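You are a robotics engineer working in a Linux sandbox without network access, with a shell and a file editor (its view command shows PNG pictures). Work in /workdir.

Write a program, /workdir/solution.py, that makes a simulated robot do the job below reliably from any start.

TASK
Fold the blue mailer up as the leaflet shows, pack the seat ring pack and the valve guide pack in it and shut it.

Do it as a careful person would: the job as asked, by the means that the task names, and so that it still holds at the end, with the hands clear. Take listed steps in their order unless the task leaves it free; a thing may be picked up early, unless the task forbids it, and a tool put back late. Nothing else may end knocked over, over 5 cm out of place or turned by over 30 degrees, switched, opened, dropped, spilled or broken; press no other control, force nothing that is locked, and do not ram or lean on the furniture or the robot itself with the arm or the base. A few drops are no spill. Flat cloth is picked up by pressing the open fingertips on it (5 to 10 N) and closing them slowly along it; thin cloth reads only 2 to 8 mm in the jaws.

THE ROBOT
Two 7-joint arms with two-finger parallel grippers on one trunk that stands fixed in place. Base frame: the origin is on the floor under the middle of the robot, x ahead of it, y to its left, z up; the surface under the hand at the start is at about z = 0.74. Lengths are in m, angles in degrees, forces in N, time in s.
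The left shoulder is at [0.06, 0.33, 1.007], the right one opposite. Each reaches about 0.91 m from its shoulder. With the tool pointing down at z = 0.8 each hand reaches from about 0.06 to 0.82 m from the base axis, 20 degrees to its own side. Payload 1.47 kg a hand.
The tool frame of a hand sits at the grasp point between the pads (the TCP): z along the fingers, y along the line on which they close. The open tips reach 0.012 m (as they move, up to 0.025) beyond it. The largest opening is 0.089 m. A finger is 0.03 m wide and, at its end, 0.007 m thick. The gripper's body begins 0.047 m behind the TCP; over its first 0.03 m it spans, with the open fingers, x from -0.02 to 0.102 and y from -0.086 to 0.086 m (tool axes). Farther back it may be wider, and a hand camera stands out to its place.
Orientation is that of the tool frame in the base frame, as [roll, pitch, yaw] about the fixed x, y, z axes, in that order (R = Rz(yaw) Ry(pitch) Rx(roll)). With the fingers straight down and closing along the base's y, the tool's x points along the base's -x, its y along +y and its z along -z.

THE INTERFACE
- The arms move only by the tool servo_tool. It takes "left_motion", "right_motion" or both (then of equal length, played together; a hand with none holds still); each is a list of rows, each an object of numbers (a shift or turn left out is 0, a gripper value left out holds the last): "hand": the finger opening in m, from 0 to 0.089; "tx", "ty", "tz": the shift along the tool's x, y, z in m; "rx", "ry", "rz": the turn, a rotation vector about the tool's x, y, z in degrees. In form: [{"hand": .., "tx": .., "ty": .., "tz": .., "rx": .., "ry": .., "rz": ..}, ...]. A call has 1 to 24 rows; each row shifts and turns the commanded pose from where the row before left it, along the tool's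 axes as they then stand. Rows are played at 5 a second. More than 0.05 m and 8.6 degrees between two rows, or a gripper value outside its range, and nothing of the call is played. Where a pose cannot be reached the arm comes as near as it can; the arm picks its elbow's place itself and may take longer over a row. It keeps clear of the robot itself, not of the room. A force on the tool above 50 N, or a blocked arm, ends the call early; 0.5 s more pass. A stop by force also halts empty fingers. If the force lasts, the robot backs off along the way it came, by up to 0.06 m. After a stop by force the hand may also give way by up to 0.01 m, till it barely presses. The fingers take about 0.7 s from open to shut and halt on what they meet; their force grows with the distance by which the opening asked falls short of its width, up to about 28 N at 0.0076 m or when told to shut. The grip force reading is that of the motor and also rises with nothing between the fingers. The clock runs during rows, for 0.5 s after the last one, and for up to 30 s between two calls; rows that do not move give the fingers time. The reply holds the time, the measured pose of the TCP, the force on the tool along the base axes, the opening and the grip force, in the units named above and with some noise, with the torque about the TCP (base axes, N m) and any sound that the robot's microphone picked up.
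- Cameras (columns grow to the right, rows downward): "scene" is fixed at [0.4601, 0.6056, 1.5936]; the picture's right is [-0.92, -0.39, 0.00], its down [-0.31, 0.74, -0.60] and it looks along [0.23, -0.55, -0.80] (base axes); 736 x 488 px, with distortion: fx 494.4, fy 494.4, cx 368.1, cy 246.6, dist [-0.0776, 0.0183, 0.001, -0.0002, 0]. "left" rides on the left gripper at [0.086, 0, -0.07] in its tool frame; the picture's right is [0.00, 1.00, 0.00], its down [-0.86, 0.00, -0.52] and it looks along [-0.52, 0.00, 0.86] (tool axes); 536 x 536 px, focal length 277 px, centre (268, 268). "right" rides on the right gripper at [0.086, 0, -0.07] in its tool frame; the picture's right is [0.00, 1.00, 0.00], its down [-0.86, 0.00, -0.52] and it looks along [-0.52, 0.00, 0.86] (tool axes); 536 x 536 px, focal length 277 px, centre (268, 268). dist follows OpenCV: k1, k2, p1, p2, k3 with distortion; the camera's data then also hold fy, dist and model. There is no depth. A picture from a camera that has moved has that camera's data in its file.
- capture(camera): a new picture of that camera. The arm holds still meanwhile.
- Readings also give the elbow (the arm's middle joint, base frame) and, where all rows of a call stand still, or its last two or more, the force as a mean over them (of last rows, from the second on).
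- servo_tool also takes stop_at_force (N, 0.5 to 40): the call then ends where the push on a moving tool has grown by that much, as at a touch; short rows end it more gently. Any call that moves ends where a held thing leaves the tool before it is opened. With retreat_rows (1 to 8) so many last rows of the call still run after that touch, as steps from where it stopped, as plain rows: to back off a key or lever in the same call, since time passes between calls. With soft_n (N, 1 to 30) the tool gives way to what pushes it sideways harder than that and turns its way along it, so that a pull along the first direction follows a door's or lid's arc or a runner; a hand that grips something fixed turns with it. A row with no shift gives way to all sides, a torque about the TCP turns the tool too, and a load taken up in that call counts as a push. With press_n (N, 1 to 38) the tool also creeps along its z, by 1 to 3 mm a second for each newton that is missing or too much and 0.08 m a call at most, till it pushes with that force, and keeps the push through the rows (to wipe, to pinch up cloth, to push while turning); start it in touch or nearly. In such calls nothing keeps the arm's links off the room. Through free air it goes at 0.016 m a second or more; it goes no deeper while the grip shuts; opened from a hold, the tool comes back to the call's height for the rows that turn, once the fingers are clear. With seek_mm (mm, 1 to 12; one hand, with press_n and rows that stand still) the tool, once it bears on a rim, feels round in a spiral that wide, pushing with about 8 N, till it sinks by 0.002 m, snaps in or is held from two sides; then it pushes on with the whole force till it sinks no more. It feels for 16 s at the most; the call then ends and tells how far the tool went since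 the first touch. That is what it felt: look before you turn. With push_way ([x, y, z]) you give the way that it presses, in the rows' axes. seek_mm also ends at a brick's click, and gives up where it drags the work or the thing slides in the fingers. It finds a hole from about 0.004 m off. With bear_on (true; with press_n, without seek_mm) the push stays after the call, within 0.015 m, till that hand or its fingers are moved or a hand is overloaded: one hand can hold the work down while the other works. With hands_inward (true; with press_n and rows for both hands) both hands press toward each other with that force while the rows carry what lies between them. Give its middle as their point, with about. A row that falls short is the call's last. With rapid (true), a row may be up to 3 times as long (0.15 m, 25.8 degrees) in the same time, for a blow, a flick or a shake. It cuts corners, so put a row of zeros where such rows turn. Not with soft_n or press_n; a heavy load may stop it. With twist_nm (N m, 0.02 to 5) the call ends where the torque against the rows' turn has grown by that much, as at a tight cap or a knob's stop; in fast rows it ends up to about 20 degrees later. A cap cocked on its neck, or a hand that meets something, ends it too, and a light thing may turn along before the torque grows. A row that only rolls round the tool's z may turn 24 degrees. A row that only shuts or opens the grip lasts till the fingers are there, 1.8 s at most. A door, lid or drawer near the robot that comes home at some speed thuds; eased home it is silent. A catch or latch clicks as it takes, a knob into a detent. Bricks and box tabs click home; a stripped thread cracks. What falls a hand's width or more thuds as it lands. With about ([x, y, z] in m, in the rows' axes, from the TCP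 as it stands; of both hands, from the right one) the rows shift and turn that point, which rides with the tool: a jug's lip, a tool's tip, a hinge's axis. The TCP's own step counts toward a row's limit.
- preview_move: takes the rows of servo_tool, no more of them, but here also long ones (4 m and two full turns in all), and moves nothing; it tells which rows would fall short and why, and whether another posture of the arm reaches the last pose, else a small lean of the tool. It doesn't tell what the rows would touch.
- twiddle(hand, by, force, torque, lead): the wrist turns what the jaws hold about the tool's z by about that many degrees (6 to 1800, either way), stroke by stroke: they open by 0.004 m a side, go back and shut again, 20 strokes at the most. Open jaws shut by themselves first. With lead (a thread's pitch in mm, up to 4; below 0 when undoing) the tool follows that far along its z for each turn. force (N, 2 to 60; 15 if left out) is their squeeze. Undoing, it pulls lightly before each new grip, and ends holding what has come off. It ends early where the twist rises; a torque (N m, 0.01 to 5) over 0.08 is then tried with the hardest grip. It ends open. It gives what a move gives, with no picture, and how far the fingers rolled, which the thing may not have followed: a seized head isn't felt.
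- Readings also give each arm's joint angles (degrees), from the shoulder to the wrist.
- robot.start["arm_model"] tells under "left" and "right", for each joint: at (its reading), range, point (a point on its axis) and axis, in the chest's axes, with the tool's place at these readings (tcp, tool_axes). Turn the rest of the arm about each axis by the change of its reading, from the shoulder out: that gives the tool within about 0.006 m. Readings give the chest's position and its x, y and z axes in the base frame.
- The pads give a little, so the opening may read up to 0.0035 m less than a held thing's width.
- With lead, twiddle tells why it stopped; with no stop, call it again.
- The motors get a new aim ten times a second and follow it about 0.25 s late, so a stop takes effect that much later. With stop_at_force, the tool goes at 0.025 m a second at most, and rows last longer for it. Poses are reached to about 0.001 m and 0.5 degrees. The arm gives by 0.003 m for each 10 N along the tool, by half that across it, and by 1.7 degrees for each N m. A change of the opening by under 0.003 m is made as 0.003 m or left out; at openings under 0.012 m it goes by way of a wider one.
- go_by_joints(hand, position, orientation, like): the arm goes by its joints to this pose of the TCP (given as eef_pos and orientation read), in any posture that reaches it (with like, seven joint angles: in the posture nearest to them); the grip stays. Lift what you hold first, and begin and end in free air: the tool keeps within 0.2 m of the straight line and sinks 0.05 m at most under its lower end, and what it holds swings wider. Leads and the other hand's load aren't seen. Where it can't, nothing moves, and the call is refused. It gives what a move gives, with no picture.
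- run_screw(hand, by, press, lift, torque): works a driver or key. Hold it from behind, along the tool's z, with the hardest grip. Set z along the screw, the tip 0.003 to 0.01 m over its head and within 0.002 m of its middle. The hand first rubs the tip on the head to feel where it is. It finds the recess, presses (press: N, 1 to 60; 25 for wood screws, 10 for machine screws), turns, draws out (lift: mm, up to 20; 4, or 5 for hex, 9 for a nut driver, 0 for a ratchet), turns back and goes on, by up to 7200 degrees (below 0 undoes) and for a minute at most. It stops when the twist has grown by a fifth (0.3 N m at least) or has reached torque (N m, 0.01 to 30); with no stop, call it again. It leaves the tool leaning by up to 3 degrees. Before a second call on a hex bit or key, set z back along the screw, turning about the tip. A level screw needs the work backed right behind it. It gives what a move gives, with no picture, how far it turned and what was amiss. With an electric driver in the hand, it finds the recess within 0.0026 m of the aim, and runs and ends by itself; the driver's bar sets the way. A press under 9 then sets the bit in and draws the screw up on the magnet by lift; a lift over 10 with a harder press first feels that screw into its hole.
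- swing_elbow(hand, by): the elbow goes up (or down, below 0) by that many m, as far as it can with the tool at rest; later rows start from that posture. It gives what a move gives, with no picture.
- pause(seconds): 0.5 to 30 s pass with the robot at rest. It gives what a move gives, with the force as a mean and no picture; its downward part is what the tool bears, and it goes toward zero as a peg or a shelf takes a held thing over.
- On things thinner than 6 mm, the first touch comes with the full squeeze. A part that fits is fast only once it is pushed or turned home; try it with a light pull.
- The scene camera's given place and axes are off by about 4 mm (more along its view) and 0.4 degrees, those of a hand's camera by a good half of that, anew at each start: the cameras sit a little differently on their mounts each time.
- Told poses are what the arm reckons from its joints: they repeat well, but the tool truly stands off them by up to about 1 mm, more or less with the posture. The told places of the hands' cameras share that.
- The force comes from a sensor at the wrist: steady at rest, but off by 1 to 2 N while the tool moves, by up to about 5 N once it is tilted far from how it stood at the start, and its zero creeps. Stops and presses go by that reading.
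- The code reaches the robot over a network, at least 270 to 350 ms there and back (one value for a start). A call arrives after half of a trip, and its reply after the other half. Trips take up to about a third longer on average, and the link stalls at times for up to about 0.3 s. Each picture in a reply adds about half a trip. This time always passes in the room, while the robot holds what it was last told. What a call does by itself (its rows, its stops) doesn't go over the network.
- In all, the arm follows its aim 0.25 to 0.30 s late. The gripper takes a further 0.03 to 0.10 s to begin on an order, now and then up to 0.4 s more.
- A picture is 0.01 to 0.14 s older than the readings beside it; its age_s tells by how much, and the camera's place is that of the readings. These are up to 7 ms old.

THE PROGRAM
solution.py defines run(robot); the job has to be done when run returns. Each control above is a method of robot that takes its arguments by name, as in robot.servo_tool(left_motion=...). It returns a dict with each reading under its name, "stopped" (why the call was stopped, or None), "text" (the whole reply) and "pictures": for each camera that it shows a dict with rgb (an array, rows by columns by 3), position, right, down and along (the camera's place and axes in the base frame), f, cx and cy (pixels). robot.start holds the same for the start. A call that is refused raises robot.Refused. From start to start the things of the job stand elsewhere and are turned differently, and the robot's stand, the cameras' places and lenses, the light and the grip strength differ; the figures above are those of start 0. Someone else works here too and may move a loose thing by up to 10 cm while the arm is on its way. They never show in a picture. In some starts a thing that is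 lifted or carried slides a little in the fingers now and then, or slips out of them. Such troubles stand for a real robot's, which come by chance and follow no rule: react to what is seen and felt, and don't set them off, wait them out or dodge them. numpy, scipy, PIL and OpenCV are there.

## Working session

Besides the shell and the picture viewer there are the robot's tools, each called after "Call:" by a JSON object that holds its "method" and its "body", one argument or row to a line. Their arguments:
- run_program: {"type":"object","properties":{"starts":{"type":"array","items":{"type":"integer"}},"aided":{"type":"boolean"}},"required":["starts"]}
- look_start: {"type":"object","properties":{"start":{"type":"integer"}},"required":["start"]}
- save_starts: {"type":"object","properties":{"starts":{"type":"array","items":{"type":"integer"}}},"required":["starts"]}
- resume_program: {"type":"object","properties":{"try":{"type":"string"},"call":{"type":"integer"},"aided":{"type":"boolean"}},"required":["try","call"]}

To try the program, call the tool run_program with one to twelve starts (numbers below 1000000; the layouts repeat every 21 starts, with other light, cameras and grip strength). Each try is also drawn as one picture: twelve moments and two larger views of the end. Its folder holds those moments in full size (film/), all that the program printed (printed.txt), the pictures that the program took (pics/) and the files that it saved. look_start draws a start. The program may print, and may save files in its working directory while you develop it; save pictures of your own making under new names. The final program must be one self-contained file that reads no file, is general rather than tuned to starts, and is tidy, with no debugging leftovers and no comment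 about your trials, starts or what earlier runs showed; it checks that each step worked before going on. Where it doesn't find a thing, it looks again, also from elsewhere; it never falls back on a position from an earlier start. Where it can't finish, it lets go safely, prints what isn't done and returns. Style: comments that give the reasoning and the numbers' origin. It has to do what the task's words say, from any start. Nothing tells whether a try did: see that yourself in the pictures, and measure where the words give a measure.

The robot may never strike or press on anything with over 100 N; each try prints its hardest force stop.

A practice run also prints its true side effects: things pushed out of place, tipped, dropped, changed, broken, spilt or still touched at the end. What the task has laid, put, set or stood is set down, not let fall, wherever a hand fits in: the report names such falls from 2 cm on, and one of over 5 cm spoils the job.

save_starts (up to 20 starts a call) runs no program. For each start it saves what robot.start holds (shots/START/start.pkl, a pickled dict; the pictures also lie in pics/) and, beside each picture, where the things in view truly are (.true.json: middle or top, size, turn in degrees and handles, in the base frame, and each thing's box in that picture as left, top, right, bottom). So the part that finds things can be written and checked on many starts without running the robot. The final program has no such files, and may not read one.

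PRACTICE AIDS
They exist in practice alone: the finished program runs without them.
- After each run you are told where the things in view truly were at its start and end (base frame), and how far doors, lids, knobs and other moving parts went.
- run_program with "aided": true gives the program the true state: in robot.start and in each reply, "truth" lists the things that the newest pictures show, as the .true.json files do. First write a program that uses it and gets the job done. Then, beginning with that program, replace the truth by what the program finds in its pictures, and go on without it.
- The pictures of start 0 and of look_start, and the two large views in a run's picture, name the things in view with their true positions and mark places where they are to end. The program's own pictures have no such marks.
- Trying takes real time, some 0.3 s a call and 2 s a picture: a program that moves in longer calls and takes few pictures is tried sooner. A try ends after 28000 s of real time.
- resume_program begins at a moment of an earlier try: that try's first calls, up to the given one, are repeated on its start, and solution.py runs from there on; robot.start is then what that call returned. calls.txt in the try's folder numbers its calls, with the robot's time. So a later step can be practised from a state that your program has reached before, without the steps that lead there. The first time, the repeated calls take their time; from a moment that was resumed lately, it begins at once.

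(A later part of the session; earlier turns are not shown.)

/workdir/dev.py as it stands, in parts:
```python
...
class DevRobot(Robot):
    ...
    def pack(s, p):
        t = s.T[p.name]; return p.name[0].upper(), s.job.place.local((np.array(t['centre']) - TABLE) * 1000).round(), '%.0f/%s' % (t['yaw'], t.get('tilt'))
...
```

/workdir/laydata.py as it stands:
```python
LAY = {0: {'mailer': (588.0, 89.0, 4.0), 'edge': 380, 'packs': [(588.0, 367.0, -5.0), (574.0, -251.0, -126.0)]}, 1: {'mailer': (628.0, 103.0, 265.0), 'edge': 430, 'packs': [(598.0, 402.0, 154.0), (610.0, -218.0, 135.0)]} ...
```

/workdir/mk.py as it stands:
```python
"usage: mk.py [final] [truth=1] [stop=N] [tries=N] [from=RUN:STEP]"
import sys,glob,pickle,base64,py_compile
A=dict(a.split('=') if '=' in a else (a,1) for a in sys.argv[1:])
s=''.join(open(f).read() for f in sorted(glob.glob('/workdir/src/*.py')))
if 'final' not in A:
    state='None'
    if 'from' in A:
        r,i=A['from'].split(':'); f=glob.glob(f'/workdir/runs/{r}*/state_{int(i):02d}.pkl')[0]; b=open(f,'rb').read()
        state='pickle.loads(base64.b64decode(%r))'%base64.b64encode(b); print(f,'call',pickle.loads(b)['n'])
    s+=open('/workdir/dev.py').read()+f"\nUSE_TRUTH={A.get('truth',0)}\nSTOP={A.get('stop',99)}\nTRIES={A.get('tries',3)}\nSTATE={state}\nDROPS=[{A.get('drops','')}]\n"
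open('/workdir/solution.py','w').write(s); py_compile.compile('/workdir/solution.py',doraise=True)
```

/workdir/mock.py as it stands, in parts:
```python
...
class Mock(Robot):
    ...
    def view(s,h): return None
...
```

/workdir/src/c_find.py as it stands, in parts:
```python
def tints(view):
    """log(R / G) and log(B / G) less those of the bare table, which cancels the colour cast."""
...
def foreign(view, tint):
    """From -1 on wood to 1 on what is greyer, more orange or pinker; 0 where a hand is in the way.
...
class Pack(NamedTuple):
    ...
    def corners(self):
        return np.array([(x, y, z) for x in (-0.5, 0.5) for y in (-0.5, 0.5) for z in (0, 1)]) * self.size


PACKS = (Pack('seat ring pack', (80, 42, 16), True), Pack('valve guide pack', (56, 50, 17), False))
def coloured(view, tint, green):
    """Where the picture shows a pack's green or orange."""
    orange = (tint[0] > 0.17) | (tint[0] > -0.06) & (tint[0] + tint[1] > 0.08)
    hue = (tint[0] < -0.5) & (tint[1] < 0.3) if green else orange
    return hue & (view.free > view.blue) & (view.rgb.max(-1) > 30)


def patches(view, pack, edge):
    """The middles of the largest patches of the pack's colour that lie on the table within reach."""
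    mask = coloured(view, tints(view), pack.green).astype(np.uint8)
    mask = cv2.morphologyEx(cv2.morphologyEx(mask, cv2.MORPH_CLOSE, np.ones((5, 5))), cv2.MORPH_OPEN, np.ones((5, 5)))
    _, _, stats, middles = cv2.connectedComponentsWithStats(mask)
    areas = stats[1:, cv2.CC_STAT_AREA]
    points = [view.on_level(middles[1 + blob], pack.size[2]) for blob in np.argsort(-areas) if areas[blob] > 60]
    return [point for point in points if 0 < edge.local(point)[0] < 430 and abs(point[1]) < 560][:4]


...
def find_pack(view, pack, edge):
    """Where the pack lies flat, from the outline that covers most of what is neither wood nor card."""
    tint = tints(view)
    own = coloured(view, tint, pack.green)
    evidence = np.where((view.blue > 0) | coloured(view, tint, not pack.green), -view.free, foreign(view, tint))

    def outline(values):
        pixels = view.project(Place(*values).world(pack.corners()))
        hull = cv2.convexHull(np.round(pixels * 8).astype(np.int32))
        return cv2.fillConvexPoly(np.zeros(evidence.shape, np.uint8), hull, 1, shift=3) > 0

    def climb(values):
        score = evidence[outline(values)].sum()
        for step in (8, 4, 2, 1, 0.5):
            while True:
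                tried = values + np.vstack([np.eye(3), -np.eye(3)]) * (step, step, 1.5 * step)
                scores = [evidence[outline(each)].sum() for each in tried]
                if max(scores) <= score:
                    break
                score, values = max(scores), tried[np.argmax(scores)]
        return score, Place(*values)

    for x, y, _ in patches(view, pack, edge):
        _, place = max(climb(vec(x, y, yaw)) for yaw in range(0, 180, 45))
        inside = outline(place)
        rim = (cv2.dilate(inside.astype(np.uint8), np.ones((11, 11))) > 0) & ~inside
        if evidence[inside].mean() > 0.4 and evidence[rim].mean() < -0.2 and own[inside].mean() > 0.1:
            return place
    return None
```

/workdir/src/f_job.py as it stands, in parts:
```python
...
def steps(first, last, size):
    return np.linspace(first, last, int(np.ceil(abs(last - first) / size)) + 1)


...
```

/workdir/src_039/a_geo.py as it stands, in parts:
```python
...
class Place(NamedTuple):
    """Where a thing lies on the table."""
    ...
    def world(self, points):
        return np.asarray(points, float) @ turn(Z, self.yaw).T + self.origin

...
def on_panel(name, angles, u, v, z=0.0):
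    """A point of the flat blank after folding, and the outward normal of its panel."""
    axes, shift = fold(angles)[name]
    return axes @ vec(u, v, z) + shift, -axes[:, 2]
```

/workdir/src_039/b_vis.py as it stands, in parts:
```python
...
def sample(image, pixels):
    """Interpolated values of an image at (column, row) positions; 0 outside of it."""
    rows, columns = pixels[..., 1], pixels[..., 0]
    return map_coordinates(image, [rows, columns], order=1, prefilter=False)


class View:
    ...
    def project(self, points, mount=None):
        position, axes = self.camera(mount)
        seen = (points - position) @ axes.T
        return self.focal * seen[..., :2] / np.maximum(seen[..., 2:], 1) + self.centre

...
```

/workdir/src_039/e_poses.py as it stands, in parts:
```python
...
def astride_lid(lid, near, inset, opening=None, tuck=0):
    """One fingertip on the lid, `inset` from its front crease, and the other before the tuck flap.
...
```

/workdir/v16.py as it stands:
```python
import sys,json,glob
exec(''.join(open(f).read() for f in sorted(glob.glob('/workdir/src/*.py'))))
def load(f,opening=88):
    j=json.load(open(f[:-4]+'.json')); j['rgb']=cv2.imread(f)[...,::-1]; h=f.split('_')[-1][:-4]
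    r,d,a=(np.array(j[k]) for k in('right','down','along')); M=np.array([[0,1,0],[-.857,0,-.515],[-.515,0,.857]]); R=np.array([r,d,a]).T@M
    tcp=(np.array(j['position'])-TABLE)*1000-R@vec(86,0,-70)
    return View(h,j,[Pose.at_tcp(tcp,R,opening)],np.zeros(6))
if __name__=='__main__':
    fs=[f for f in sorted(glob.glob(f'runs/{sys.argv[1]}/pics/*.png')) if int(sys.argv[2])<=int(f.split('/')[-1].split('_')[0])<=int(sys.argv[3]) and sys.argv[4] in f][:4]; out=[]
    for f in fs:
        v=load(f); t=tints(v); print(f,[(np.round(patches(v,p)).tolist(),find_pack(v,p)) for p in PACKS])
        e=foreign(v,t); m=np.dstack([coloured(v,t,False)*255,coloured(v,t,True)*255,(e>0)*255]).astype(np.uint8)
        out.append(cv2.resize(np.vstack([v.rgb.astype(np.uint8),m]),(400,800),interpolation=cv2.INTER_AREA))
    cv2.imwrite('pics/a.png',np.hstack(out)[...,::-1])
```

```bash
cd /workdir; sed -n 320,620p src/f_job.py
```

```text
    def fold_side(self, hand):
        holder = OTHER[hand]
        self.hold_front(holder)
        if 'back' not in self.locked:
            self.straighten_back(hand)
        beside = raising_side(10)._replace(tip=vec(0, 235, 70))
        push = Pose(vec(0, 80, 57), lean(12, 20, 180))
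        self.approach({hand: [beside, *map(raising_side, (10, 50, 90)), *map(rolling_side, range(0, 141, 20)),
                              astride_side(34, 24), astride_side(28, 92), push, push.back(70), push.up(200)]})
        self.look()

        # Tilting the mailer lifts the flap's end off the table, for the fingers to get under it.
        held, front = self.at(holder), self.angles['front']
        level = held if 'front' in self.locked else held.turned(Y, 77 - front, FRONT_CREASE)
        self.go({holder: level.turned(X, -8, SIDE_CREASE).up(8), hand: beside._replace(tip=vec(0, 225, 14))},
                step=15, still=1)
        self.go({hand: beside._replace(tip=vec(0, 190, 10))}, step=10)
        self.go({holder: held.turned(Y, 88 - front, FRONT_CREASE), hand: raising_side(16)}, step=8)
        self.go({hand: [*map(raising_side, steps(20, 84, 8)), rolling_side(0)]}, step=15)

        # Slowly, since the fingers lag behind the arm and the opening changes with the angle.
        self.go({hand: [rolling_side(angle) for angle in steps(0, 140, 1.5)[1:]]})
        self.go({hand: [astride_side(33, 36), astride_side(34, 24)]}, step=3)
        clicks = self.robot.clicks
        self.go({hand: [astride_side(opening, 24 + 0.15 * (34 - opening)) for opening in steps(30.5, 13, 3.5)]}, still=2)
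        self.go({hand: astride_side(9.5, 27).opened(0)}, still=2)
        self.go({hand: self.at(hand).opened(28)}, still=2)
        self.robot.take_bearing(hand)
        self.go({hand: astride_side(28, 92)._replace(tip=vec(-8, 80, 92))})

        # A push of about 18 N on the wall top sends the tabs into their slots.
        self.go({hand: [push.up(28), push.up(15)]})
        self.go({hand: push}, step=4, still=3)
        self.go({hand: [push.up(20), push.back(70)]})
        if self.robot.clicks == clicks:
            self.angles.update({f'{hand} outer': 45, f'{hand} top': 45, f'{hand} inner': 45})
            raise Failed(f'the {hand} side wall did not click in')
        square = {'front': 89, 'back': 89.5, f'{hand} front ear': 90, f'{hand} back ear': 90,
                  f'{hand} outer': 90, f'{hand} top': 81, f'{hand} inner': 98}
        self.angles.update(square, lid=0, tuck=0)
        self.locked.update(square)
        self.look()

    # -------------------------------------------------------------------------- the packs

    def look_into_tray(self, hand):
        self.retire(OTHER[hand])
        self.approach({hand: [Pose(vec(-75, 0, CLEAR), lean(0, 0, 180), 88)]})     # the camera over its middle
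        views = [self.robot.view(each) for each in (hand, OTHER[hand])]
        self.fit(views)
        return views[0]

    def search(self, pack):
        for lookout in LOOKOUTS:
            for view in self.views_from(Pose(lookout, lean(0, 0, 180), 88)):
                spot = find_pack(view, pack, self.edge)
                if spot:
                    return spot
        raise Failed(f'the {pack.name} was not found')

    def put_in(self, pack):
        """Get the pack into the tray from wherever it is, also after it has slipped."""
        if self.holder:
            self.release(self.holder, 30, 90)
        hand, nudges = 'left', 0
        for _ in range(10):
            view = self.look_into_tray(hand)
            near = [point for point in map(self.place.local, patches(view, pack, self.edge))
                    if abs(point[0]) < 150 and abs(point[1]) < 200]
            if near and abs(near[0][0]) < 52 and abs(near[0][1]) < 80:
                if nudges == 4 or not self.tidy(contents(view, self.place), make_room=pack == PACKS[0]):
                    return
                nudges += 1
                continue
            spot = None if near else find_pack(view, pack, self.edge) or self.search(pack)
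            point = near[0] if near else self.place.local(spot.origin)
            hand = 'left' if point[1] > 0 else 'right'
            if abs(point[1]) < 235:     # the hand's camera would meet the mailer
                self.drag(hand, point + Y * SIGN[hand] * 8, Y * (SIGN[hand] * 280 - point[1]), lean(30, 0, 180))
            else:
                self.carry_in(hand, pack, spot)
        raise Failed(f'the {pack.name} does not come to lie in the tray')

    def tidy(self, points, make_room):
        """Nudge what lies in the tray if it is in the way, and tell whether it was.

        The tuck flap needs the floor up to u = -47 and the wings beyond v = 70. The first pack
        has to leave one half, and 15 more, to the second one and its fingers.
        """
        hand = 'left' if points[:, 1].mean() > 0 else 'right'
        u, v = points[:, 0], points[:, 1] * SIGN[hand]
        self.free_side = -SIGN[hand]
        excess = np.maximum(-46 - u, abs(v) - 69)
        if excess.max() > 0:
            corner = points[excess.argmax()]
            point = points[np.linalg.norm(points - corner, axis=1) < 45].mean(0)
            shift = X * 10 if corner[0] < -46 else Y * -10 * np.sign(corner[1])
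            self.drag('left' if point[1] > 0 else 'right', np.clip(point, (-25, -48, 0), (15, 48, 0)), shift,
                      lean(0, 15, 0), pinned=True)
        elif make_room and v.min() < 18 and v.max() < 59:
            # The shut fingers, 14 thick, push it from its inner side.
            finger = Pose(vec(np.clip(u.mean(), -10, 10), v.min() - 7, 11), lean(0, 12, 0))
            way = [finger.shifted(Y * -9), finger.shifted(Y * (63 - v.max()))]
            self.retire(OTHER[hand])
            self.approach({hand: [way[0].up(75), *way]})
            self.lower(hand, way[0])
            self.go({hand: way[1]}, step=6, still=1)
            self.go({hand: [way[1].shifted(Y * -5), way[1].shifted(Y * -5).up(75)]})
        else:
            return False
        return True

    def lower(self, hand, pose):
        """Go down toward this pose until the hand, or what it holds, bears on something."""
        try:
            self.go({hand: pose}, step=6, stop_at_force=4)
        except Stopped:
            pass

    def drag(self, hand, point, shift, axes, pinned=False):
        """Slide a pack under the shut fingertips; one that leans or stands on edge goes flat by it."""
        # The pack follows the fingers by about 0.7.
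        point, shift = (np.array(each) * (1, SIGN[hand], 0) for each in (point, shift / 0.7))
        finger = Pose(point, axes).up(12)
        self.retire(*HANDS)
        if pinned:      # else the mailer would slide along
            self.pin(OTHER[hand])
        self.approach({hand: [finger.up(75), finger, finger.shifted(shift)]})
        self.lower(hand, finger)
        self.go({hand: self.at(hand).shifted(shift)}, step=8, still=1, press_n=4)
        self.robot.take_bearing(hand)
        self.go({hand: self.at(hand).up(65)}, step=20)
        if pinned:
            self.unpin(OTHER[hand])

    def carry_in(self, hand, pack, spot):
        width = pack.size[1]
        # The pack goes low over the table, rises beside the wall and is set down 18 off the
        # tray's middle: farther out the fingers would meet the wall.
        down = Pose(vec(2, 18 * SIGN[hand] * (self.free_side or SIGN[hand]), 11), lean(0, 12, 0), width - 6)
        beside = down._replace(tip=vec(-5, 150, 25), axes=turn(Z, 10) @ down.axes)
        over = [beside, beside.up(60), down.up(74)]

        def grip_and_way(spot):
            # The camera starts up to 200 degrees round from the robot's side; it turns clear of the lid.
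            spin = (SIGN[hand] * (spot.yaw - self.place.yaw) - 20) % 180 + 20
            tip = self.place.local(spot.origin) * (1, SIGN[hand], 1)
            way = [Pose(tip + (vec(-60, 255, 0) - tip) * part + Z * 25,
                        turn(Z, spin + (20 - spin) * part) @ down.axes, down.opening) for part in np.linspace(0, 1, 4)]
            return way[0].up(-18)._replace(opening=width + 30), way

        grip, way = grip_and_way(spot)
        self.retire(OTHER[hand])
        self.approach({hand: [grip.up(60), grip, *way, *over, down]})
        close = find_pack(self.robot.view(hand), pack, self.edge)
        if not close or np.linalg.norm(close.origin - spot.origin) > 25 or abs(wrap(close.yaw - spot.yaw, 180)) > 15:
            return
        centre = self.place.local(close.origin) * (1, SIGN[hand], 1) + Z * 7
        grip = grip.turned(Z, SIGN[hand] * wrap(close.yaw - spot.yaw, 180), grip.tip)._replace(tip=centre)
        self.go({hand: [grip.up(30), grip]}, step=15)
        self.go({hand: grip._replace(opening=width + 6)})
        self.go({hand: self.at(hand).opened(down.opening)}, still=2)
        try:
            for poses in (self.at(hand).up(18), way[1:], over):
                self.require_held(hand, pack)
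                self.go({hand: poses}, holding=True)
            self.lower(hand, down.up(-6))
            if self.at(hand).tip[2] > 45:       # it has slid in the fingers and sits on a wall
                self.go({hand: over[::-1] + way[-1:]})
        except Stopped:
            pass
        if self.robot.width(hand) > width - 4:
            self.lower(hand, self.at(hand)._replace(tip=self.at(hand).tip * (1, 1, 0) + Z * 2))
        self.go({hand: self.at(hand).opened(width + 5)}, still=1)
        self.robot.take_bearing(hand)
        self.go({hand: self.at(hand).up(65)}, step=20)

    def require_held(self, hand, pack):
        if self.robot.width(hand) < pack.size[1] - 4:
            raise Stopped(f'the {pack.name} is not in the fingers')

    # -------------------------------------------------------------------------- the lid

    def pin(self, hand):
        self.approach({hand: [pinning_side(70).back(60), pinning_side(57)]})
        self.look()
        self.go({hand: pinning_side(70)})
        self.go({hand: pinning_side(54)}, step=4, still=2)

    def unpin(self, hand):
        self.go({hand: [pinning_side(72), pinning_side(72).back(70)]})

    def hold_tuck(self, hand, farthest=0):
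        def grip(opening):
            return gripping_tuck(self.angles['lid'], self.angles['tuck'], opening)

        bent = self.angles['tuck']
        self.approach({hand: [grip(26).back(70), *(gripping_tuck(0, angle) for angle in steps(bent, max(farthest, bent), 30))]})
        self.look()
        self.go({hand: [grip(26).back(50), grip(26)]}, step=20)
        self.go({hand: grip(0)}, still=2)
        if not 1.5 < self.robot.width(hand) < 6:
            raise Failed('the tuck flap is not in the fingers')

    def bend_tuck(self):
        self.retire('right')
        self.pin('left')
        self.hold_tuck('right', 112)
        self.overbend('right', lambda angle: gripping_tuck(0, angle), self.angles['tuck'], 112, 66, 6)
        self.release('right', 22, 90)
        self.unpin('left')
        self.look({'tuck': 66})
        self.require('tuck', 55)

    def fold_wing(self, hand):
        wing, holder = f'{hand} wing', OTHER[hand]
        behind = pushing_wing(0).shifted(X * 12)
        self.approach({hand: [behind.back(70), *map(pushing_wing, (0, 90, 155))]})
        self.hold_tuck(holder)
        self.go({hand: behind})
        self.overbend(hand, pushing_wing, 0, 153, 70, 8)
        self.go({hand: pushing_wing(70).back(70)})
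        self.release(holder, 22, 90)
        self.look({wing: 89})
        self.require(wing, 82)

    def close_lid(self):
        """Bring the lid down with one finger while the other curls the tuck flap into the tray."""
        hand = 'left' if self.place.y > 0 else 'right'
        self.retire(hand)
        self.pin(OTHER[hand])
        first = min(self.angles['lid'], 52) - 8
        sweep = [astride_lid(lid, -10 * lid / 52, 22 + 8 * lid / 52, 88) for lid in steps(first, 52, 4.5)]
        curl = [astride_lid(52 + 3 * part, -10 + 30 * part, 30 + 3 * part, tuck=66 + 52 * part)
                for part in np.linspace(0, 1, 12)]
        enter = [astride_lid(lid, 20 + 0.7 * (lid - 55), 33, tuck=118) for lid in steps(55, 68, 2.6)[1:]]
        self.approach({hand: [sweep[0].up(70), sweep[0], sweep[-1], enter[-1]]})
        self.go({hand: sweep[0]}, step=20)
        self.go({hand: sweep}, step=10)
        self.go({hand: curl[0]}, step=6)
        self.go({hand: curl[1:]}, still=1)
        self.go({hand: enter}, still=1)
        self.go({hand: [astride_lid(68, 15, 33, 52), astride_lid(68, 0, 33, 64)]}, step=8)
        self.go({hand: [astride_lid(lid, 0, 33 - 0.6 * (lid - 68), 64) for lid in steps(68, 88, 3)[1:]]}, still=1)
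        home = astride_lid(91, 0, 20, 64).up(-3)
        self.go({hand: home}, step=2, still=2)
        self.go({hand: home.up(20)}, step=4)
        self.go({hand: home.up(100)})
        self.unpin(OTHER[hand])
        self.angles['tuck'] = 90
        self.look({'lid': 90})
        self.require('lid', 87)

    # -------------------------------------------------------------------------- all of it

    def plan(self):
        """The steps in the leaflet's order: what each achieves, and how."""
        yield 'finding the mailer', self.survey
        yield 'sliding it to the edge', self.calibrate
        # The arm farther from the mailer has room at the edge. Its side, with the nearer pack,
        # is folded first; then the mailer can move to the middle.
        first, second = ('right', 'left') if self.lane() >= 0 else HANDS
        yield 'lifting the lid', self.lift_back, first
        yield 'the front wall', self.fold_front, first
        yield 'the back wall', self.fold_back, first
        for hand in (second, first):
            for wall in ('back', 'front'):
                yield f'the {hand} {wall} ear', self.fold_ear, hand, wall
        for hand in (first, second):
            yield f'the {hand} side wall', self.fold_side, hand
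        for pack in PACKS:
            yield f'packing the {pack.name}', self.put_in, pack
        yield 'bending the tuck flap', self.bend_tuck
        for hand in HANDS:
            yield f'the {hand} wing', self.fold_wing, hand
        yield 'shutting the lid', self.close_lid


def run(robot):
    job = Job(robot)
    for what, *step in job.plan():
        try:
            job.attempt(*step)
        except Failed as failure:
            print(f'Not done, from {what} on: {failure}.')
            break
    try:
        job.clear_hands()
    except Failed as failure:
        print(f'The hands are not clear: {failure}.')
```

```bash
cd /workdir; cat v18.py; cat lg.py; cat tr.sh; ls runs | tail -20; cat laydata.py; nproc
```

```text
exec(open('v16.py').read().split("if __name__")[0]); exec(open('laydata.py').read())
import re,os
tot=np.zeros(4,int)
for d in sorted(sum((glob.glob(f'runs/{r}*') for r in sys.argv[1:]),[])):
    k=int(d.split('start')[1])%21; L=LAY[k]; edge=Place(L['edge'],0,0); log=open(d+'/log.txt').read()
    # capture order -> call number
    caps=[int(l.split()[0]) for l in open(d+'/calls.txt') if 'capture' in l]; fs=[f for f in sorted(glob.glob(d+'/pics/*.png')) if not f.split('/')[-1].startswith('000')]
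    ends=[int(m[1]) if (m:=re.search(r'carry_in (\d+) '+h,log)) else 999 for h in HANDS]
    for n,f in zip(caps,fs):
        if 'scene' in f: continue
        j=json.load(open(f[:-4]+'.json'))
        if j['along'][2]>-0.8 or j['position'][2]<0.86: continue
        v=load(f)
        for i,pk in enumerate(PACKS):
            if n>ends[i]+7: continue
            P=Place(*L['packs'][i]); vis=sample(v.free,v.project(P.world(pk.corners()))).min()>0.9
            try: g=find_pack(v,pk,edge)
            except Failed: g=None
            e=g and (np.linalg.norm(g.origin-P.origin),abs(wrap(g.yaw-P.yaw,180)))
            bad=g and (e[0]>8 or e[1]>8); tot+=(vis,vis and g is not None,bool(bad),1)
            if bad or vis and not g: print(f[5:],n,pk.name[:4],'vis' if vis else '',e and np.round(e),'range %.0f'%np.linalg.norm(v.told-P.origin))
print(tot)
"condensed logs: everything but ordinary fits"
import sys,glob,re
for d in sorted(glob.glob(f'/workdir/runs/{sys.argv[1]}*')):
    print('==',d.split('/')[-1]); low=[]; step=''; errs=[]
    for l in open(d+'/log.txt'):
        m=re.match(r'\s+fit (\d+) (\w+) (FAIL)?\s*(\d+)/(\d+)',l)
        if l.startswith('STEP'): step=l.split()[1]; continue
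        if m:
            low.append((round(int(m[4])/max(1,int(m[5])),2),m[1],m[2])); e=re.search(r'err \[(\S+), (\S+)\] (\S+)',l)
            if e: errs.append((max(abs(float(e[1])),abs(float(e[2]))),m[1]))
            if not m[3] and m[2] not in ('close_lid','find_again'): continue
        if 'click, click' in l: continue
        print(step,l.strip()[:int(sys.argv[2]) if sys.argv[2:] else 190])
    print('  lowest',sorted(low)[:3],'worst',sorted(errs)[-3:])
#!/bin/bash
# tr.sh RUN a b
awk -v a=$2 -v b=$3 '$1 ~ /^[0-9]+$/ && $1>=a && $1<=b' runs/$1/trace.txt | sed -E 's/\[-?[0-9]+(,-?[0-9]+){6}\]//g; s/, /,/g; s/  +/ /g' | cut -c1-${4:-260}
032_start14
032_start19
032_start8
033_start0
034_start0
035_start0
035_start14
036_start0
036_start14
037_start1
037_start11
037_start3
037_start8
038_start11
039_start1
039_start10
039_start13
039_start18
039_start19
039_start8
LAY = {0: {'mailer': (588.0, 89.0, 4.0), 'edge': 380, 'packs': [(588.0, 367.0, -5.0), (574.0, -251.0, -126.0)]}, 1: {'mailer': (628.0, 103.0, 265.0), 'edge': 430, 'packs': [(598.0, 402.0, 154.0), (610.0, -218.0, 135.0)]}, 2: {'mailer': (537.0, -14.0, -31.0), 'edge': 380, 'packs': [(609.0, 274.0, -83.0), (591.0, -291.0, -166.0)]}, 3: {'mailer': (578.0, 183.0, -30.0), 'edge': 380, 'packs': [(569.0, 422.0, -152.0), (559.0, -172.0, 140.0)]}, 4: {'mailer': (573.0, 7.0, 26.0), 'edge': 380, 'packs': [(566.0, 300.0, 155.0), (576.0, -297.0, -145.0)]}, 5: {'mailer': (487.0, 59.0, 14.0), 'edge': 330, 'packs': [(549.0, 328.0, 125.0), (566.0, -239.0, -136.0)]}, 6: {'mailer': (598.0, 60.0, -55.0), 'edge': 380, 'packs': [(590.0, 333.0, 32.0), (596.0, -251.0, 13.0)]}, 7: {'mailer': (541.0, 53.0, 20.0), 'edge': 380, 'packs': [(558.0, 325.0, -87.0), (490.0, -277.0, 11.0)]}, 8: {'mailer': (534.0, -29.0, 109.0), 'edge': 330, 'packs':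 [(522.0, 375.0, -79.0), (515.0, -260.0, -85.0)]}, 9: {'mailer': (552.0, 39.0, 19.0), 'edge': 380, 'packs': [(670.0, 307.0, -76.0), (594.0, -258.0, 38.0)]}, 10: {'mailer': (536.0, -79.0, 7.0), 'edge': 380, 'packs': [(518.0, 280.0, -133.0), (516.0, -324.0, -141.0)]}, 11: {'mailer': (557.0, -120.0, 30.0), 'edge': 380, 'packs': [(600.0, 276.0, 117.0), (608.0, -404.0, 81.0)]}, 12: {'mailer': (498.0, -29.0, 20.0), 'edge': 330, 'packs': [(545.0, 272.0, 92.0), (592.0, -339.0, 136.0)]}, 13: {'mailer': (453.0, -72.0, -16.0), 'edge': 330, 'packs': [(542.0, 298.0, 38.0), (516.0, -335.0, -24.0)]}, 14: {'mailer': (440.0, 65.0, 31.0), 'edge': 330, 'packs': [(495.0, 361.0, 54.0), (526.0, -215.0, 1.0)]}, 15: {'mailer': (524.0, 14.0, 10.0), 'edge': 380, 'packs': [(603.0, 374.0, -40.0), (610.0, -277.0, -108.0)]}, 16: {'mailer': (577.0, -25.0, -33.0), 'edge': 380, 'packs': [(616.0, 241.0, -98.0), (640.0, -357.0, -151.0)]}, 17: {'mailer': (521.0, -19.0, 49.0), 'edge': 380, 'packs': [(599.0, 285.0, -161.0), (567.0, -284.0, 137.0)]}, 18: {'mailer': (493.0, -64.0, 23.0), 'edge': 330, 'packs': [(542.0, 222.0, -178.0), (546.0, -328.0, -164.0)]}, 19: {'mailer': (619.0, 129.0, 18.0), 'edge': 430, 'packs': [(660.0, 369.0, 36.0), (629.0, -207.0, 132.0)]}}
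2
```

```bash
cd /workdir; cat v16.py; python3 - <<'E'
import re
p='src/c_find.py'; s=open(p).read()
old=s[s.index("    orange = (tint[0] > 0.17)"):s.index("    return hue & (view.free")]
new='''    if green:       # the second term of each is the colour as glare washes it out
        hue = (tint[1] < 0.3) & ((tint[0] < -0.5) | (tint[0] < -0.25) & (tint[0] + tint[1] < -0.15))
    else:
        hue = (tint[0] > 0.17) | (tint[0] > -0.06) & (tint[0] + tint[1] > 0.08)
'''
s=s.replace(old,new)
s=s.replace('''        if evidence[inside].mean() > 0.4 and evidence[rim].mean() < -0.2 and own[inside].mean() > 0.1:
''','''        whole = sample(view.free, view.project(place.world(pack.corners()))).min() > 0.9
        if whole and evidence[inside].mean() > 0.4 and evidence[rim].mean() < -0.2 and own[inside].mean() > 0.1:
''')
open(p,'w').write(s)
E
python3 mk.py; time python3 v18.py 039
```

```text
import sys,json,glob
exec(''.join(open(f).read() for f in sorted(glob.glob('/workdir/src/*.py'))))
def load(f,opening=88):
    j=json.load(open(f[:-4]+'.json')); j['rgb']=cv2.imread(f)[...,::-1]; h=f.split('_')[-1][:-4]
    r,d,a=(np.array(j[k]) for k in('right','down','along')); M=np.array([[0,1,0],[-.857,0,-.515],[-.515,0,.857]]); R=np.array([r,d,a]).T@M
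    tcp=(np.array(j['position'])-TABLE)*1000-R@vec(86,0,-70)
    return View(h,j,[Pose.at_tcp(tcp,R,opening)],np.zeros(6))
if __name__=='__main__':
    fs=[f for f in sorted(glob.glob(f'runs/{sys.argv[1]}/pics/*.png')) if int(sys.argv[2])<=int(f.split('/')[-1].split('_')[0])<=int(sys.argv[3]) and sys.argv[4] in f][:4]; out=[]
    for f in fs:
        v=load(f); t=tints(v); print(f,[(np.round(patches(v,p)).tolist(),find_pack(v,p)) for p in PACKS])
        e=foreign(v,t); m=np.dstack([coloured(v,t,False)*255,coloured(v,t,True)*255,(e>0)*255]).astype(np.uint8)
        out.append(cv2.resize(np.vstack([v.rgb.astype(np.uint8),m]),(400,800),interpolation=cv2.INTER_AREA))
    cv2.imwrite('pics/a.png',np.hstack(out)[...,::-1])
039_start1/pics/001_left.png 1 seat vis None range 514
039_start1/pics/028_right.png 21 seat  [462.  52.] range 447
039_start1/pics/045_right.png 34 seat  [468.  49.] range 446
039_start1/pics/183_left.png 148 valv vis [11.  1.] range 529
039_start1/pics/226_right.png 187 seat vis None range 564
039_start10/pics/160_right.png 129 seat vis [9. 1.] range 522
039_start10/pics/201_left.png 166 seat  [479.  38.] range 181
039_start13/pics/051_left.png 40 seat  [288.  55.] range 213
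039_start13/pics/052_right.png 41 seat  [363.  74.] range 564
039_start13/pics/196_right.png 161 seat vis None range 533
039_start13/pics/278_left.png 236 seat  [240.  48.] range 299
039_start18/pics/066_left.png 52 seat  [252.  88.] range 207
039_start18/pics/208_left.png 172 seat  [477.  82.] range 183
039_start19/pics/026_left.png 19 seat  [229.  70.] range 247
039_start19/pics/060_left.png 46 seat  [283.  57.] range 221
039_start19/pics/061_right.png 47 seat  [353.  86.] range 554
039_start19/pics/160_left.png 128 valv  [14.  2.] range 531
039_start8/pics/026_left.png 20 seat  [251.  50.] range 364
039_start8/pics/035_left.png 27 seat  [256.  47.] range 358
039_start8/pics/044_left.png 34 seat  [259.  58.] range 347
039_start8/pics/087_right.png 68 seat  [402.  19.] range 604
[ 46  43  18 328]
real	0m54.119s
user	1m11.825s
sys	0m2.468s
```

```bash
cd /workdir; cat > v19.py <<'E'
exec(open('v16.py').read().split("if __name__")[0]); exec(open('laydata.py').read())
out=[]
for f in sys.argv[1:]:
    f='runs/'+f; k=int(f.split('start')[1].split('/')[0])%21; edge=Place(LAY[k]['edge'],0,0)
    v=load(f); t=tints(v); im=v.rgb.astype(np.uint8).copy()
    for p in PACKS:
        g=find_pack(v,p,edge)
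        if g:
            px=v.project(g.world(p.corners())); cv2.polylines(im,[cv2.convexHull(px.astype(np.int32))],True,(255,0,0),1)
            m=cv2.fillConvexPoly(np.zeros(t[0].shape,np.uint8),cv2.convexHull(px.astype(np.int32)),1)>0
            print(f,p.name,np.round(g),np.percentile(t[0][m],[10,50,90]).round(2),np.percentile(t[1][m],[10,50,90]).round(2),coloured(v,t,p.green)[m].mean().round(2),(t[0][m]<-.5).mean().round(2))
    e=foreign(v,t); m=np.dstack([coloured(v,t,False)*255,coloured(v,t,True)*255,(e>0)*255]).astype(np.uint8)
    out.append(cv2.resize(np.vstack([im,m]),(400,800),interpolation=cv2.INTER_AREA))
cv2.imwrite('pics/a.png',np.hstack(out)[...,::-1])
E
python3 v19.py 039_start1/pics/028_right.png 039_start10/pics/201_left.png 039_start13/pics/051_left.png 039_start8/pics/026_left.png
```

```text
runs/039_start1/pics/028_right.png seat ring pack [510. -52.  26.] [-0.6  -0.48 -0.42] [0.28 0.32 0.36] 0.14 0.4
runs/039_start10/pics/201_left.png seat ring pack [ 431. -191.   86.] [-0.53 -0.43 -0.16] [0.11 0.24 0.27] 0.47 0.16
runs/039_start10/pics/201_left.png valve guide pack [ 512. -328.   45.] [-0.13  0.27  0.53] [-0.77 -0.19  0.18] 0.78 0.01
runs/039_start13/pics/051_left.png seat ring pack [423.  36.  93.] [-0.7  -0.46 -0.36] [0.22 0.24 0.29] 0.45 0.36
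runs/039_start8/pics/026_left.png seat ring pack [411. 150. -29.] [-0.8  -0.53 -0.45] [0.27 0.3  0.35] 0.17 0.61
```

View /workdir/pics/a.png

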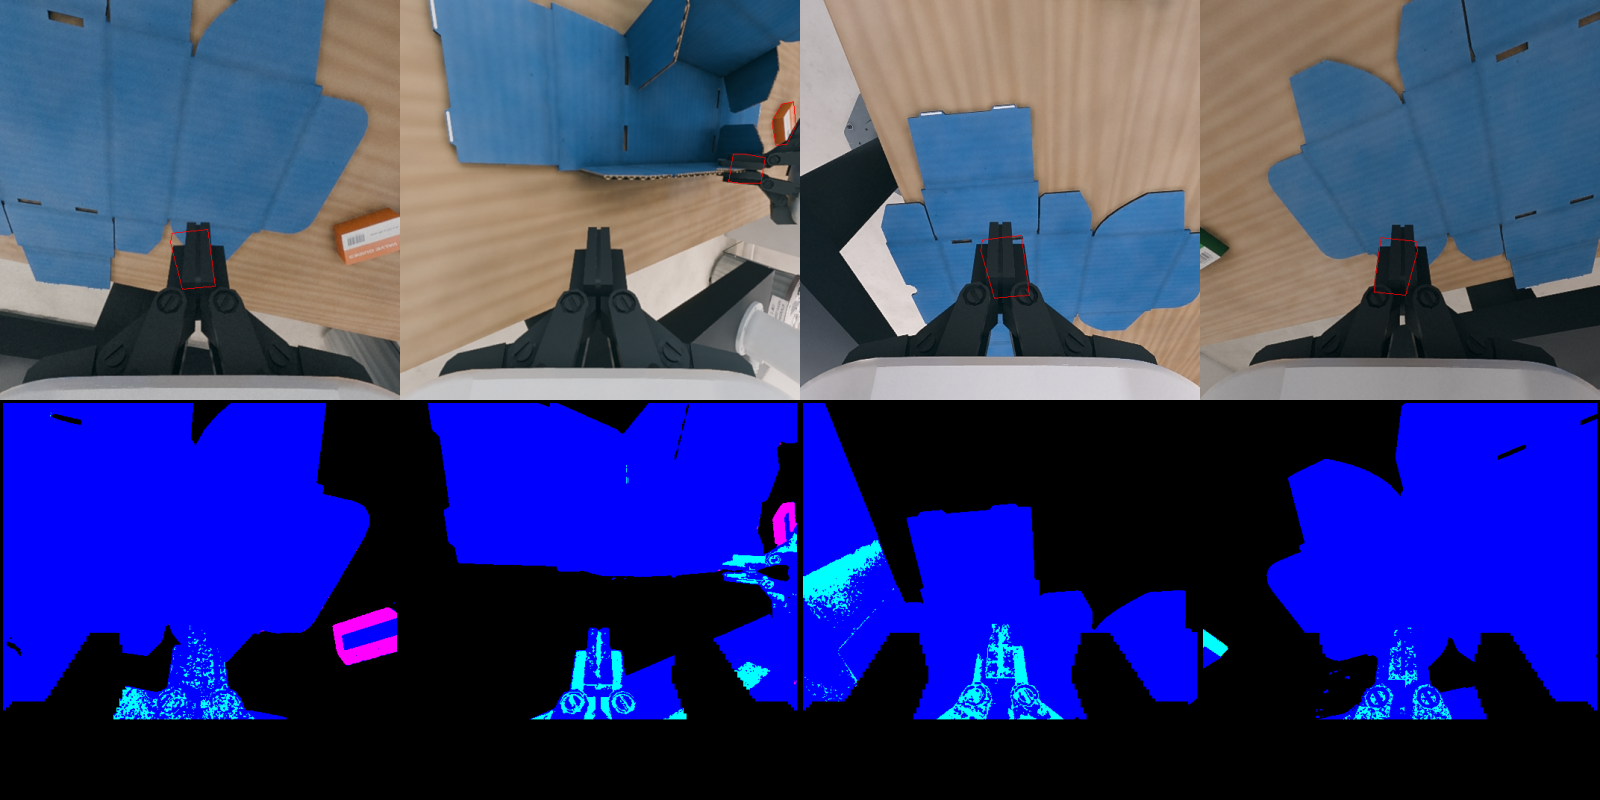

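```bash
cd /workdir; python3 - <<'E'
p='src/c_find.py'; s=open(p).read()
old=s[s.index("    if green:       # the second"):s.index("def patches")]
new='''    brightness = view.rgb.max(-1)
    if green:
        full, washed = (tint[0] < -0.5) & (tint[1] < 0.2), (tint[0] < -0.25) & (tint[0] + tint[1] < -0.15)
    else:
        full, washed = tint[0] > 0.17, (tint[0] > -0.06) & (tint[0] + tint[1] > 0.08)
    return (full & (brightness > 30) | washed & (brightness > 90)) & (view.free > view.blue)


'''
s=s.replace(old,new).replace('''"""Where the picture shows a pack's green or orange."""''','''"""Where the picture shows a pack's green or orange, in full or washed out by glare."""''')
open(p,'w').write(s)
E
python3 mk.py; time python3 v18.py 039 037 036
```

```text
036_start0/pics/161_left.png 128 valv vis [19.  3.] range 524
036_start0/pics/326_left.png 280 seat vis None range 346
036_start0/pics/345_left.png 298 seat vis None range 375
036_start0/pics/353_right.png 305 valv vis None range 391
036_start0/pics/421_left.png 370 seat vis None range 375
036_start0/pics/439_left.png 387 valv vis None range 434
036_start14/pics/194_right.png 161 seat vis None range 518
037_start1/pics/001_left.png 1 seat vis None range 514
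037_start1/pics/190_left.png 154 valv vis None range 529
037_start1/pics/233_right.png 193 seat vis None range 563
037_start11/pics/161_right.png 130 seat vis None range 528
037_start3/pics/212_right.png 174 seat vis None range 535
037_start3/pics/333_left.png 286 seat  [324.  28.] range 486
037_start3/pics/345_left.png 297 seat  [299.  28.] range 485
037_start3/pics/356_left.png 308 seat  [275.  29.] range 469
037_start3/pics/368_left.png 319 seat  [252.  29.] range 453
037_start3/pics/380_left.png 330 seat  [227.  28.] range 438
037_start3/pics/391_left.png 341 seat  [204.  29.] range 423
037_start3/pics/403_left.png 352 seat vis [178.  28.] range 411
037_start3/pics/419_left.png 367 seat vis [157.  28.] range 387
037_start3/pics/430_left.png 378 seat vis [133.  29.] range 388
037_start3/pics/442_left.png 389 seat vis [110.  30.] range 378
039_start1/pics/001_left.png 1 seat vis None range 514
039_start1/pics/183_left.png 148 valv vis [11.  1.] range 529
039_start1/pics/226_right.png 187 seat vis None range 564
039_start10/pics/160_right.png 129 seat vis [9. 2.] range 522
039_start13/pics/196_right.png 161 seat vis None range 533
039_start19/pics/160_left.png 128 valv  [14.  2.] range 531
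[ 98  84  14 642]
real	1m14.965s
user	1m45.463s
sys	0m3.910s
```

```bash
cd /workdir; tail -5 runs/039_start10/log.txt; ls runs/039_start10/pics | grep png | tail -24 | tr '\n' ' '; python3 v19.py $(ls runs/039_start10/pics/*right.png | tail -4 | sed 's/runs.//')
```

```text
  fit 343 find_again  333/340 err [1.2, 1.0] 0.1 lid=0 tuck=0
  fit 347 look_into_tray  303/330 err [0.4, 0.7] 0.1 lid=1 tuck=-0
  FAILED: the valve guide pack was not found
  clear_hands 374 None
END 376 t814
352_left.png 353_right.png 357_left.png 358_right.png 363_left.png 364_right.png 371_left.png 372_right.png 378_left.png 379_right.png 385_left.png 386_right.png 389_left.png 390_right.png 394_left.png 395_right.png 400_left.png 401_right.png 407_left.png 408_right.png 414_left.png 415_right.png 422_left.png 423_right.png runs/039_start10/pics/401_right.png valve guide pack [ 513. -326.   40.] [-0.16  0.09  0.22] [-0.13  0.03  0.19] 0.59 0.0
runs/039_start10/pics/408_right.png valve guide pack [ 514. -326.   39.] [-0.15 -0.02  0.37] [-0.43  0.13  0.2 ] 0.56 0.0
runs/039_start10/pics/415_right.png seat ring pack [551.  43. 180.] [-1.53 -0.48 -0.19] [-0.11  0.1   0.25] 0.55 0.49
runs/039_start10/pics/415_right.png valve guide pack [ 512. -326.   39.] [-0.16  0.1   0.24] [-0.17  0.03  0.2 ] 0.61 0.0
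runs/039_start10/pics/423_right.png valve guide pack [ 513. -326.   39.] [-0.15  0.1   0.33] [-0.28  0.01  0.19] 0.59 0.0
```

View /workdir/pics/a.png

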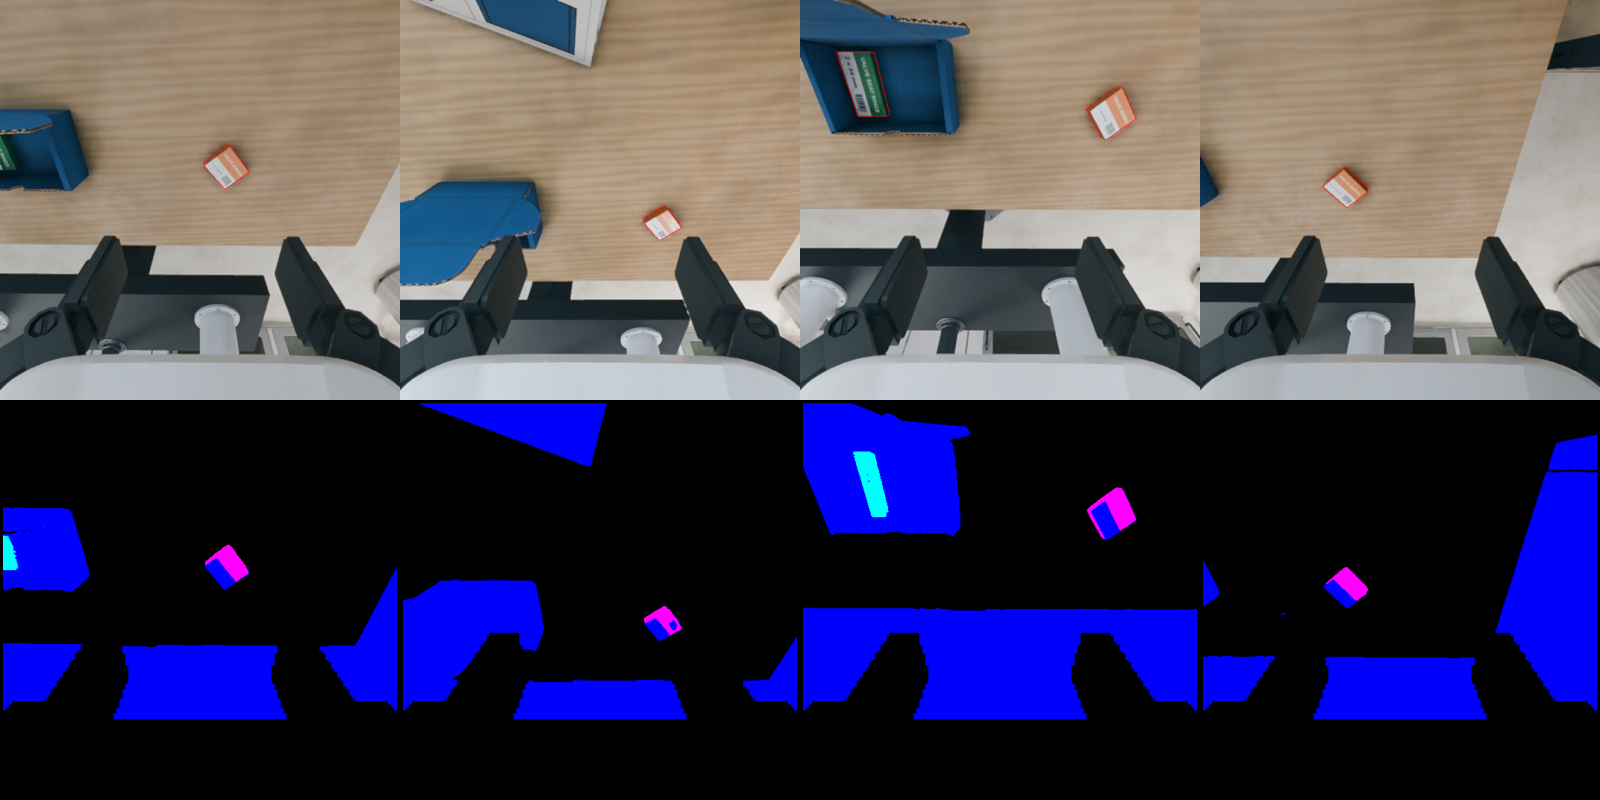

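```bash
cd /workdir; cat > /tmp/l.py <<'E'
import glob
exec(''.join(open(f).read() for f in sorted(glob.glob('/workdir/src/*.py'))))
enter = [astride_lid(lid, 20 + 0.7 * (lid - 55), 33, tuck=118) for lid in steps(55, 68, 2.6)]
L=list(steps(55, 68, 2.6))
for part in np.linspace(0,1,5)[1:]:
    enter.append(astride_lid(68+8*part,29-14*part,33,enter[5].opening)); L.append(68+8*part)
enter+=[astride_lid(76,8,32,52),astride_lid(76,0,28,64)]; L+=[76,76]
for l,p in zip(L,enter):
    f=p.tip-p.axes[:,1]*p.opening/2; b=p.tip+p.axes[:,1]*p.opening/2
    cr=on_panel('lid',{'back':89,'lid':l},212.3,0)[0]
    print('lid %.0f open %.1f'%(l,p.opening),'front finger',f.round(1)[[0,2]],'its outer',(f-p.axes[:,1]*7).round(1)[[0,2]],'back',b.round(1)[[0,2]],'crease',cr.round(1)[[0,2]],'tuck end',[on_panel('tuck',{'back':89,'lid':l,'tuck':t},264.2,0)[0].round(0)[[0,2]].tolist() for t in (75,90,105,118)])
E
python3 /tmp/l.py; for s in 1 8 13 18 19; do grep -n -A12 "STEP 16" runs/039_start$s/log.txt | cut -c1-200; done
```

```text
lid 55 open 35.5 front finger [-34.5  89.1] its outer [-41.   86.7] back [ -1.1 101.2] crease [-27.8 120.6] tuck end [[-70.0, 88.0], [-60.0, 78.0], [-49.0, 71.0], [-37.0, 68.0]]
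lid 58 open 35.2 front finger [-35.6  85.6] its outer [-42.1  83. ] back [-2.9 98.7] crease [-30.5 116.9] tuck end [[-71.0, 82.0], [-61.0, 73.0], [-49.0, 67.0], [-38.0, 64.0]]
lid 60 open 35.0 front finger [-36.7  82.1] its outer [-43.1  79.3] back [-4.6 96.1] crease [-33. 113.] tuck end [[-72.0, 77.0], [-62.0, 68.0], [-49.0, 62.0], [-38.0, 60.0]]
lid 63 open 34.8 front finger [-37.6  78.5] its outer [-43.9  75.5] back [-6.2 93.4] crease [-35.3 109. ] tuck end [[-73.0, 71.0], [-62.0, 63.0], [-49.0, 58.0], [-38.0, 56.0]]
lid 65 open 34.5 front finger [-38.4  74.9] its outer [-44.6  71.6] back [-7.7 90.7] crease [-37.5 104.9] tuck end [[-73.0, 65.0], [-62.0, 57.0], [-49.0, 53.0], [-37.0, 52.0]]
lid 68 open 34.3 front finger [-39.   71.2] its outer [-45.2  67.8] back [-9.  87.9] crease [-39.4 100.8] tuck end [[-73.0, 59.0], [-62.0, 52.0], [-49.0, 48.0], [-37.0, 48.0]]
lid 70 open 34.3 front finger [-41.   70.9] its outer [-47.3  67.9] back [-10.   85.7] crease [-40.8  97.5] tuck end [[-73.0, 55.0], [-61.0, 48.0], [-48.0, 45.0], [-36.0, 44.0]]
lid 72 open 34.3 front finger [-42.7  70.6] its outer [-49.2  68. ] back [-10.9  83.4] crease [-42.1  94.2] tuck end [[-73.0, 51.0], [-61.0, 44.0], [-48.0, 41.0], [-36.0, 41.0]]
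lid 74 open 34.3 front finger [-44.2  70.3] its outer [-50.8  68.1] back [-11.6  81.2] crease [-43.2  90.8] tuck end [[-72.0, 46.0], [-60.0, 40.0], [-47.0, 38.0], [-35.0, 38.0]]
lid 76 open 34.3 front finger [-45.5  70. ] its outer [-52.3  68.2] back [-12.4  78.9] crease [-44.2  87.4] tuck end [[-72.0, 42.0], [-60.0, 36.0], [-46.0, 34.0], [-34.0, 35.0]]
lid 76 open 52.0 front finger [-64.8  71.9] its outer [-71.8  70.9] back [-13.3  79.2] crease [-44.2  87.4] tuck end [[-72.0, 42.0], [-60.0, 36.0], [-46.0, 34.0], [-34.0, 35.0]]
lid 76 open 64.0 front finger [-81.2  80.2] its outer [-88.2  80.2] back [-17.2  80.2] crease [-44.2  87.4] tuck end [[-72.0, 42.0], [-60.0, 36.0], [-46.0, 34.0], [-34.0, 35.0]]
68:STEP 16 shutting the lid call 400 t892
69-  fit 408 pin  288/303 err [1.2, -0.2] -0.2 lid=1 tuck=64 LW=92 RW=90
70-   ! 417 stopped in row 6 (left hand): the held thing left the tool
71-  fit 425 close_lid  229/253 err [2.8, -0.5] -0.4 lid=51 tuck=54 LW=92 RW=90
72-  FAILED: the lid panel stands at only 51 degrees
73-  clear_hands 425 None
74-  fit 435 find_again  311/323 err [2.2, -0.1] -0.1 lid=51 tuck=55 LW=44(93) RW=51(89)
75-  fit 439 pin  328/340 err [1.5, -0.3] -0.3 lid=52 tuck=51 LW=44(93) RW=51(89)
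76-  fit 456 close_lid  159/210 err [3.0, -0.4] -0.2 lid=92 tuck=90 LW=44(93) RW=51(89)
77-  clear_hands 456 None
78-END 464 t1017
69:STEP 16 shutting the lid call 401 t897
70-  fit 409 pin  297/310 err [-0.1, -0.5] -0.3 lid=1 tuck=65 LW=91 RW=93
71-  fit 426 close_lid  172/245 err [0.8, 0.1] -0.3 lid=52(49) tuck=93(53) LW=91 RW=93
72-  FAILED: the lid panel stands at only 52 degrees
73-  clear_hands 426 None
74-  fit 436 find_again  310/318 err [1.4, 0.9] -0.2 lid=51 tuck=55 LW=48(91) RW=46(92)
75-  fit 440 pin  299/313 err [0.8, 0.2] -0.4 lid=51 tuck=51 LW=48(91) RW=46(92)
76-  fit 457 close_lid  174/221 err [0.9, -0.3] 0.6 lid=92 tuck=90 LW=48(91) RW=46(92)
77-  clear_hands 457 None
78-END 465 t1019
70:STEP 16 shutting the lid call 407 t934
71-  fit 415 pin  304/314 err [0.5, 0.3] -0.2 lid=1 tuck=63 LW=90 RW=93
72-  fit 432 close_lid  190/213 err [1.2, 0.5] -0.4 lid=91 tuck=86(90) LW=90 RW=93
73-  clear_hands 432 None
74-END 440 t1000
66:STEP 16 shutting the lid call 379 t840
67-  fit 387 pin  293/304 err [-0.2, -1.4] 0.0 lid=1 tuck=64 LW=85 RW=93
68-  fit 404 close_lid  186/201 err [-0.2, -0.4] 0.3 lid=92 tuck=90 LW=85(89) RW=93
69-  clear_hands 404 None
70-END 412 t904
69:STEP 16 shutting the lid call 401 t912
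70-  fit 409 pin  309/328 err [0.6, -0.9] -0.2 lid=1 tuck=63 LW=83 RW=91
71-  fit 426 close_lid  193/217 err [0.7, 0.0] 0.2 lid=91 tuck=90 LW=83(89) RW=91
72-  clear_hands 426 None
73-END 434 t978
```

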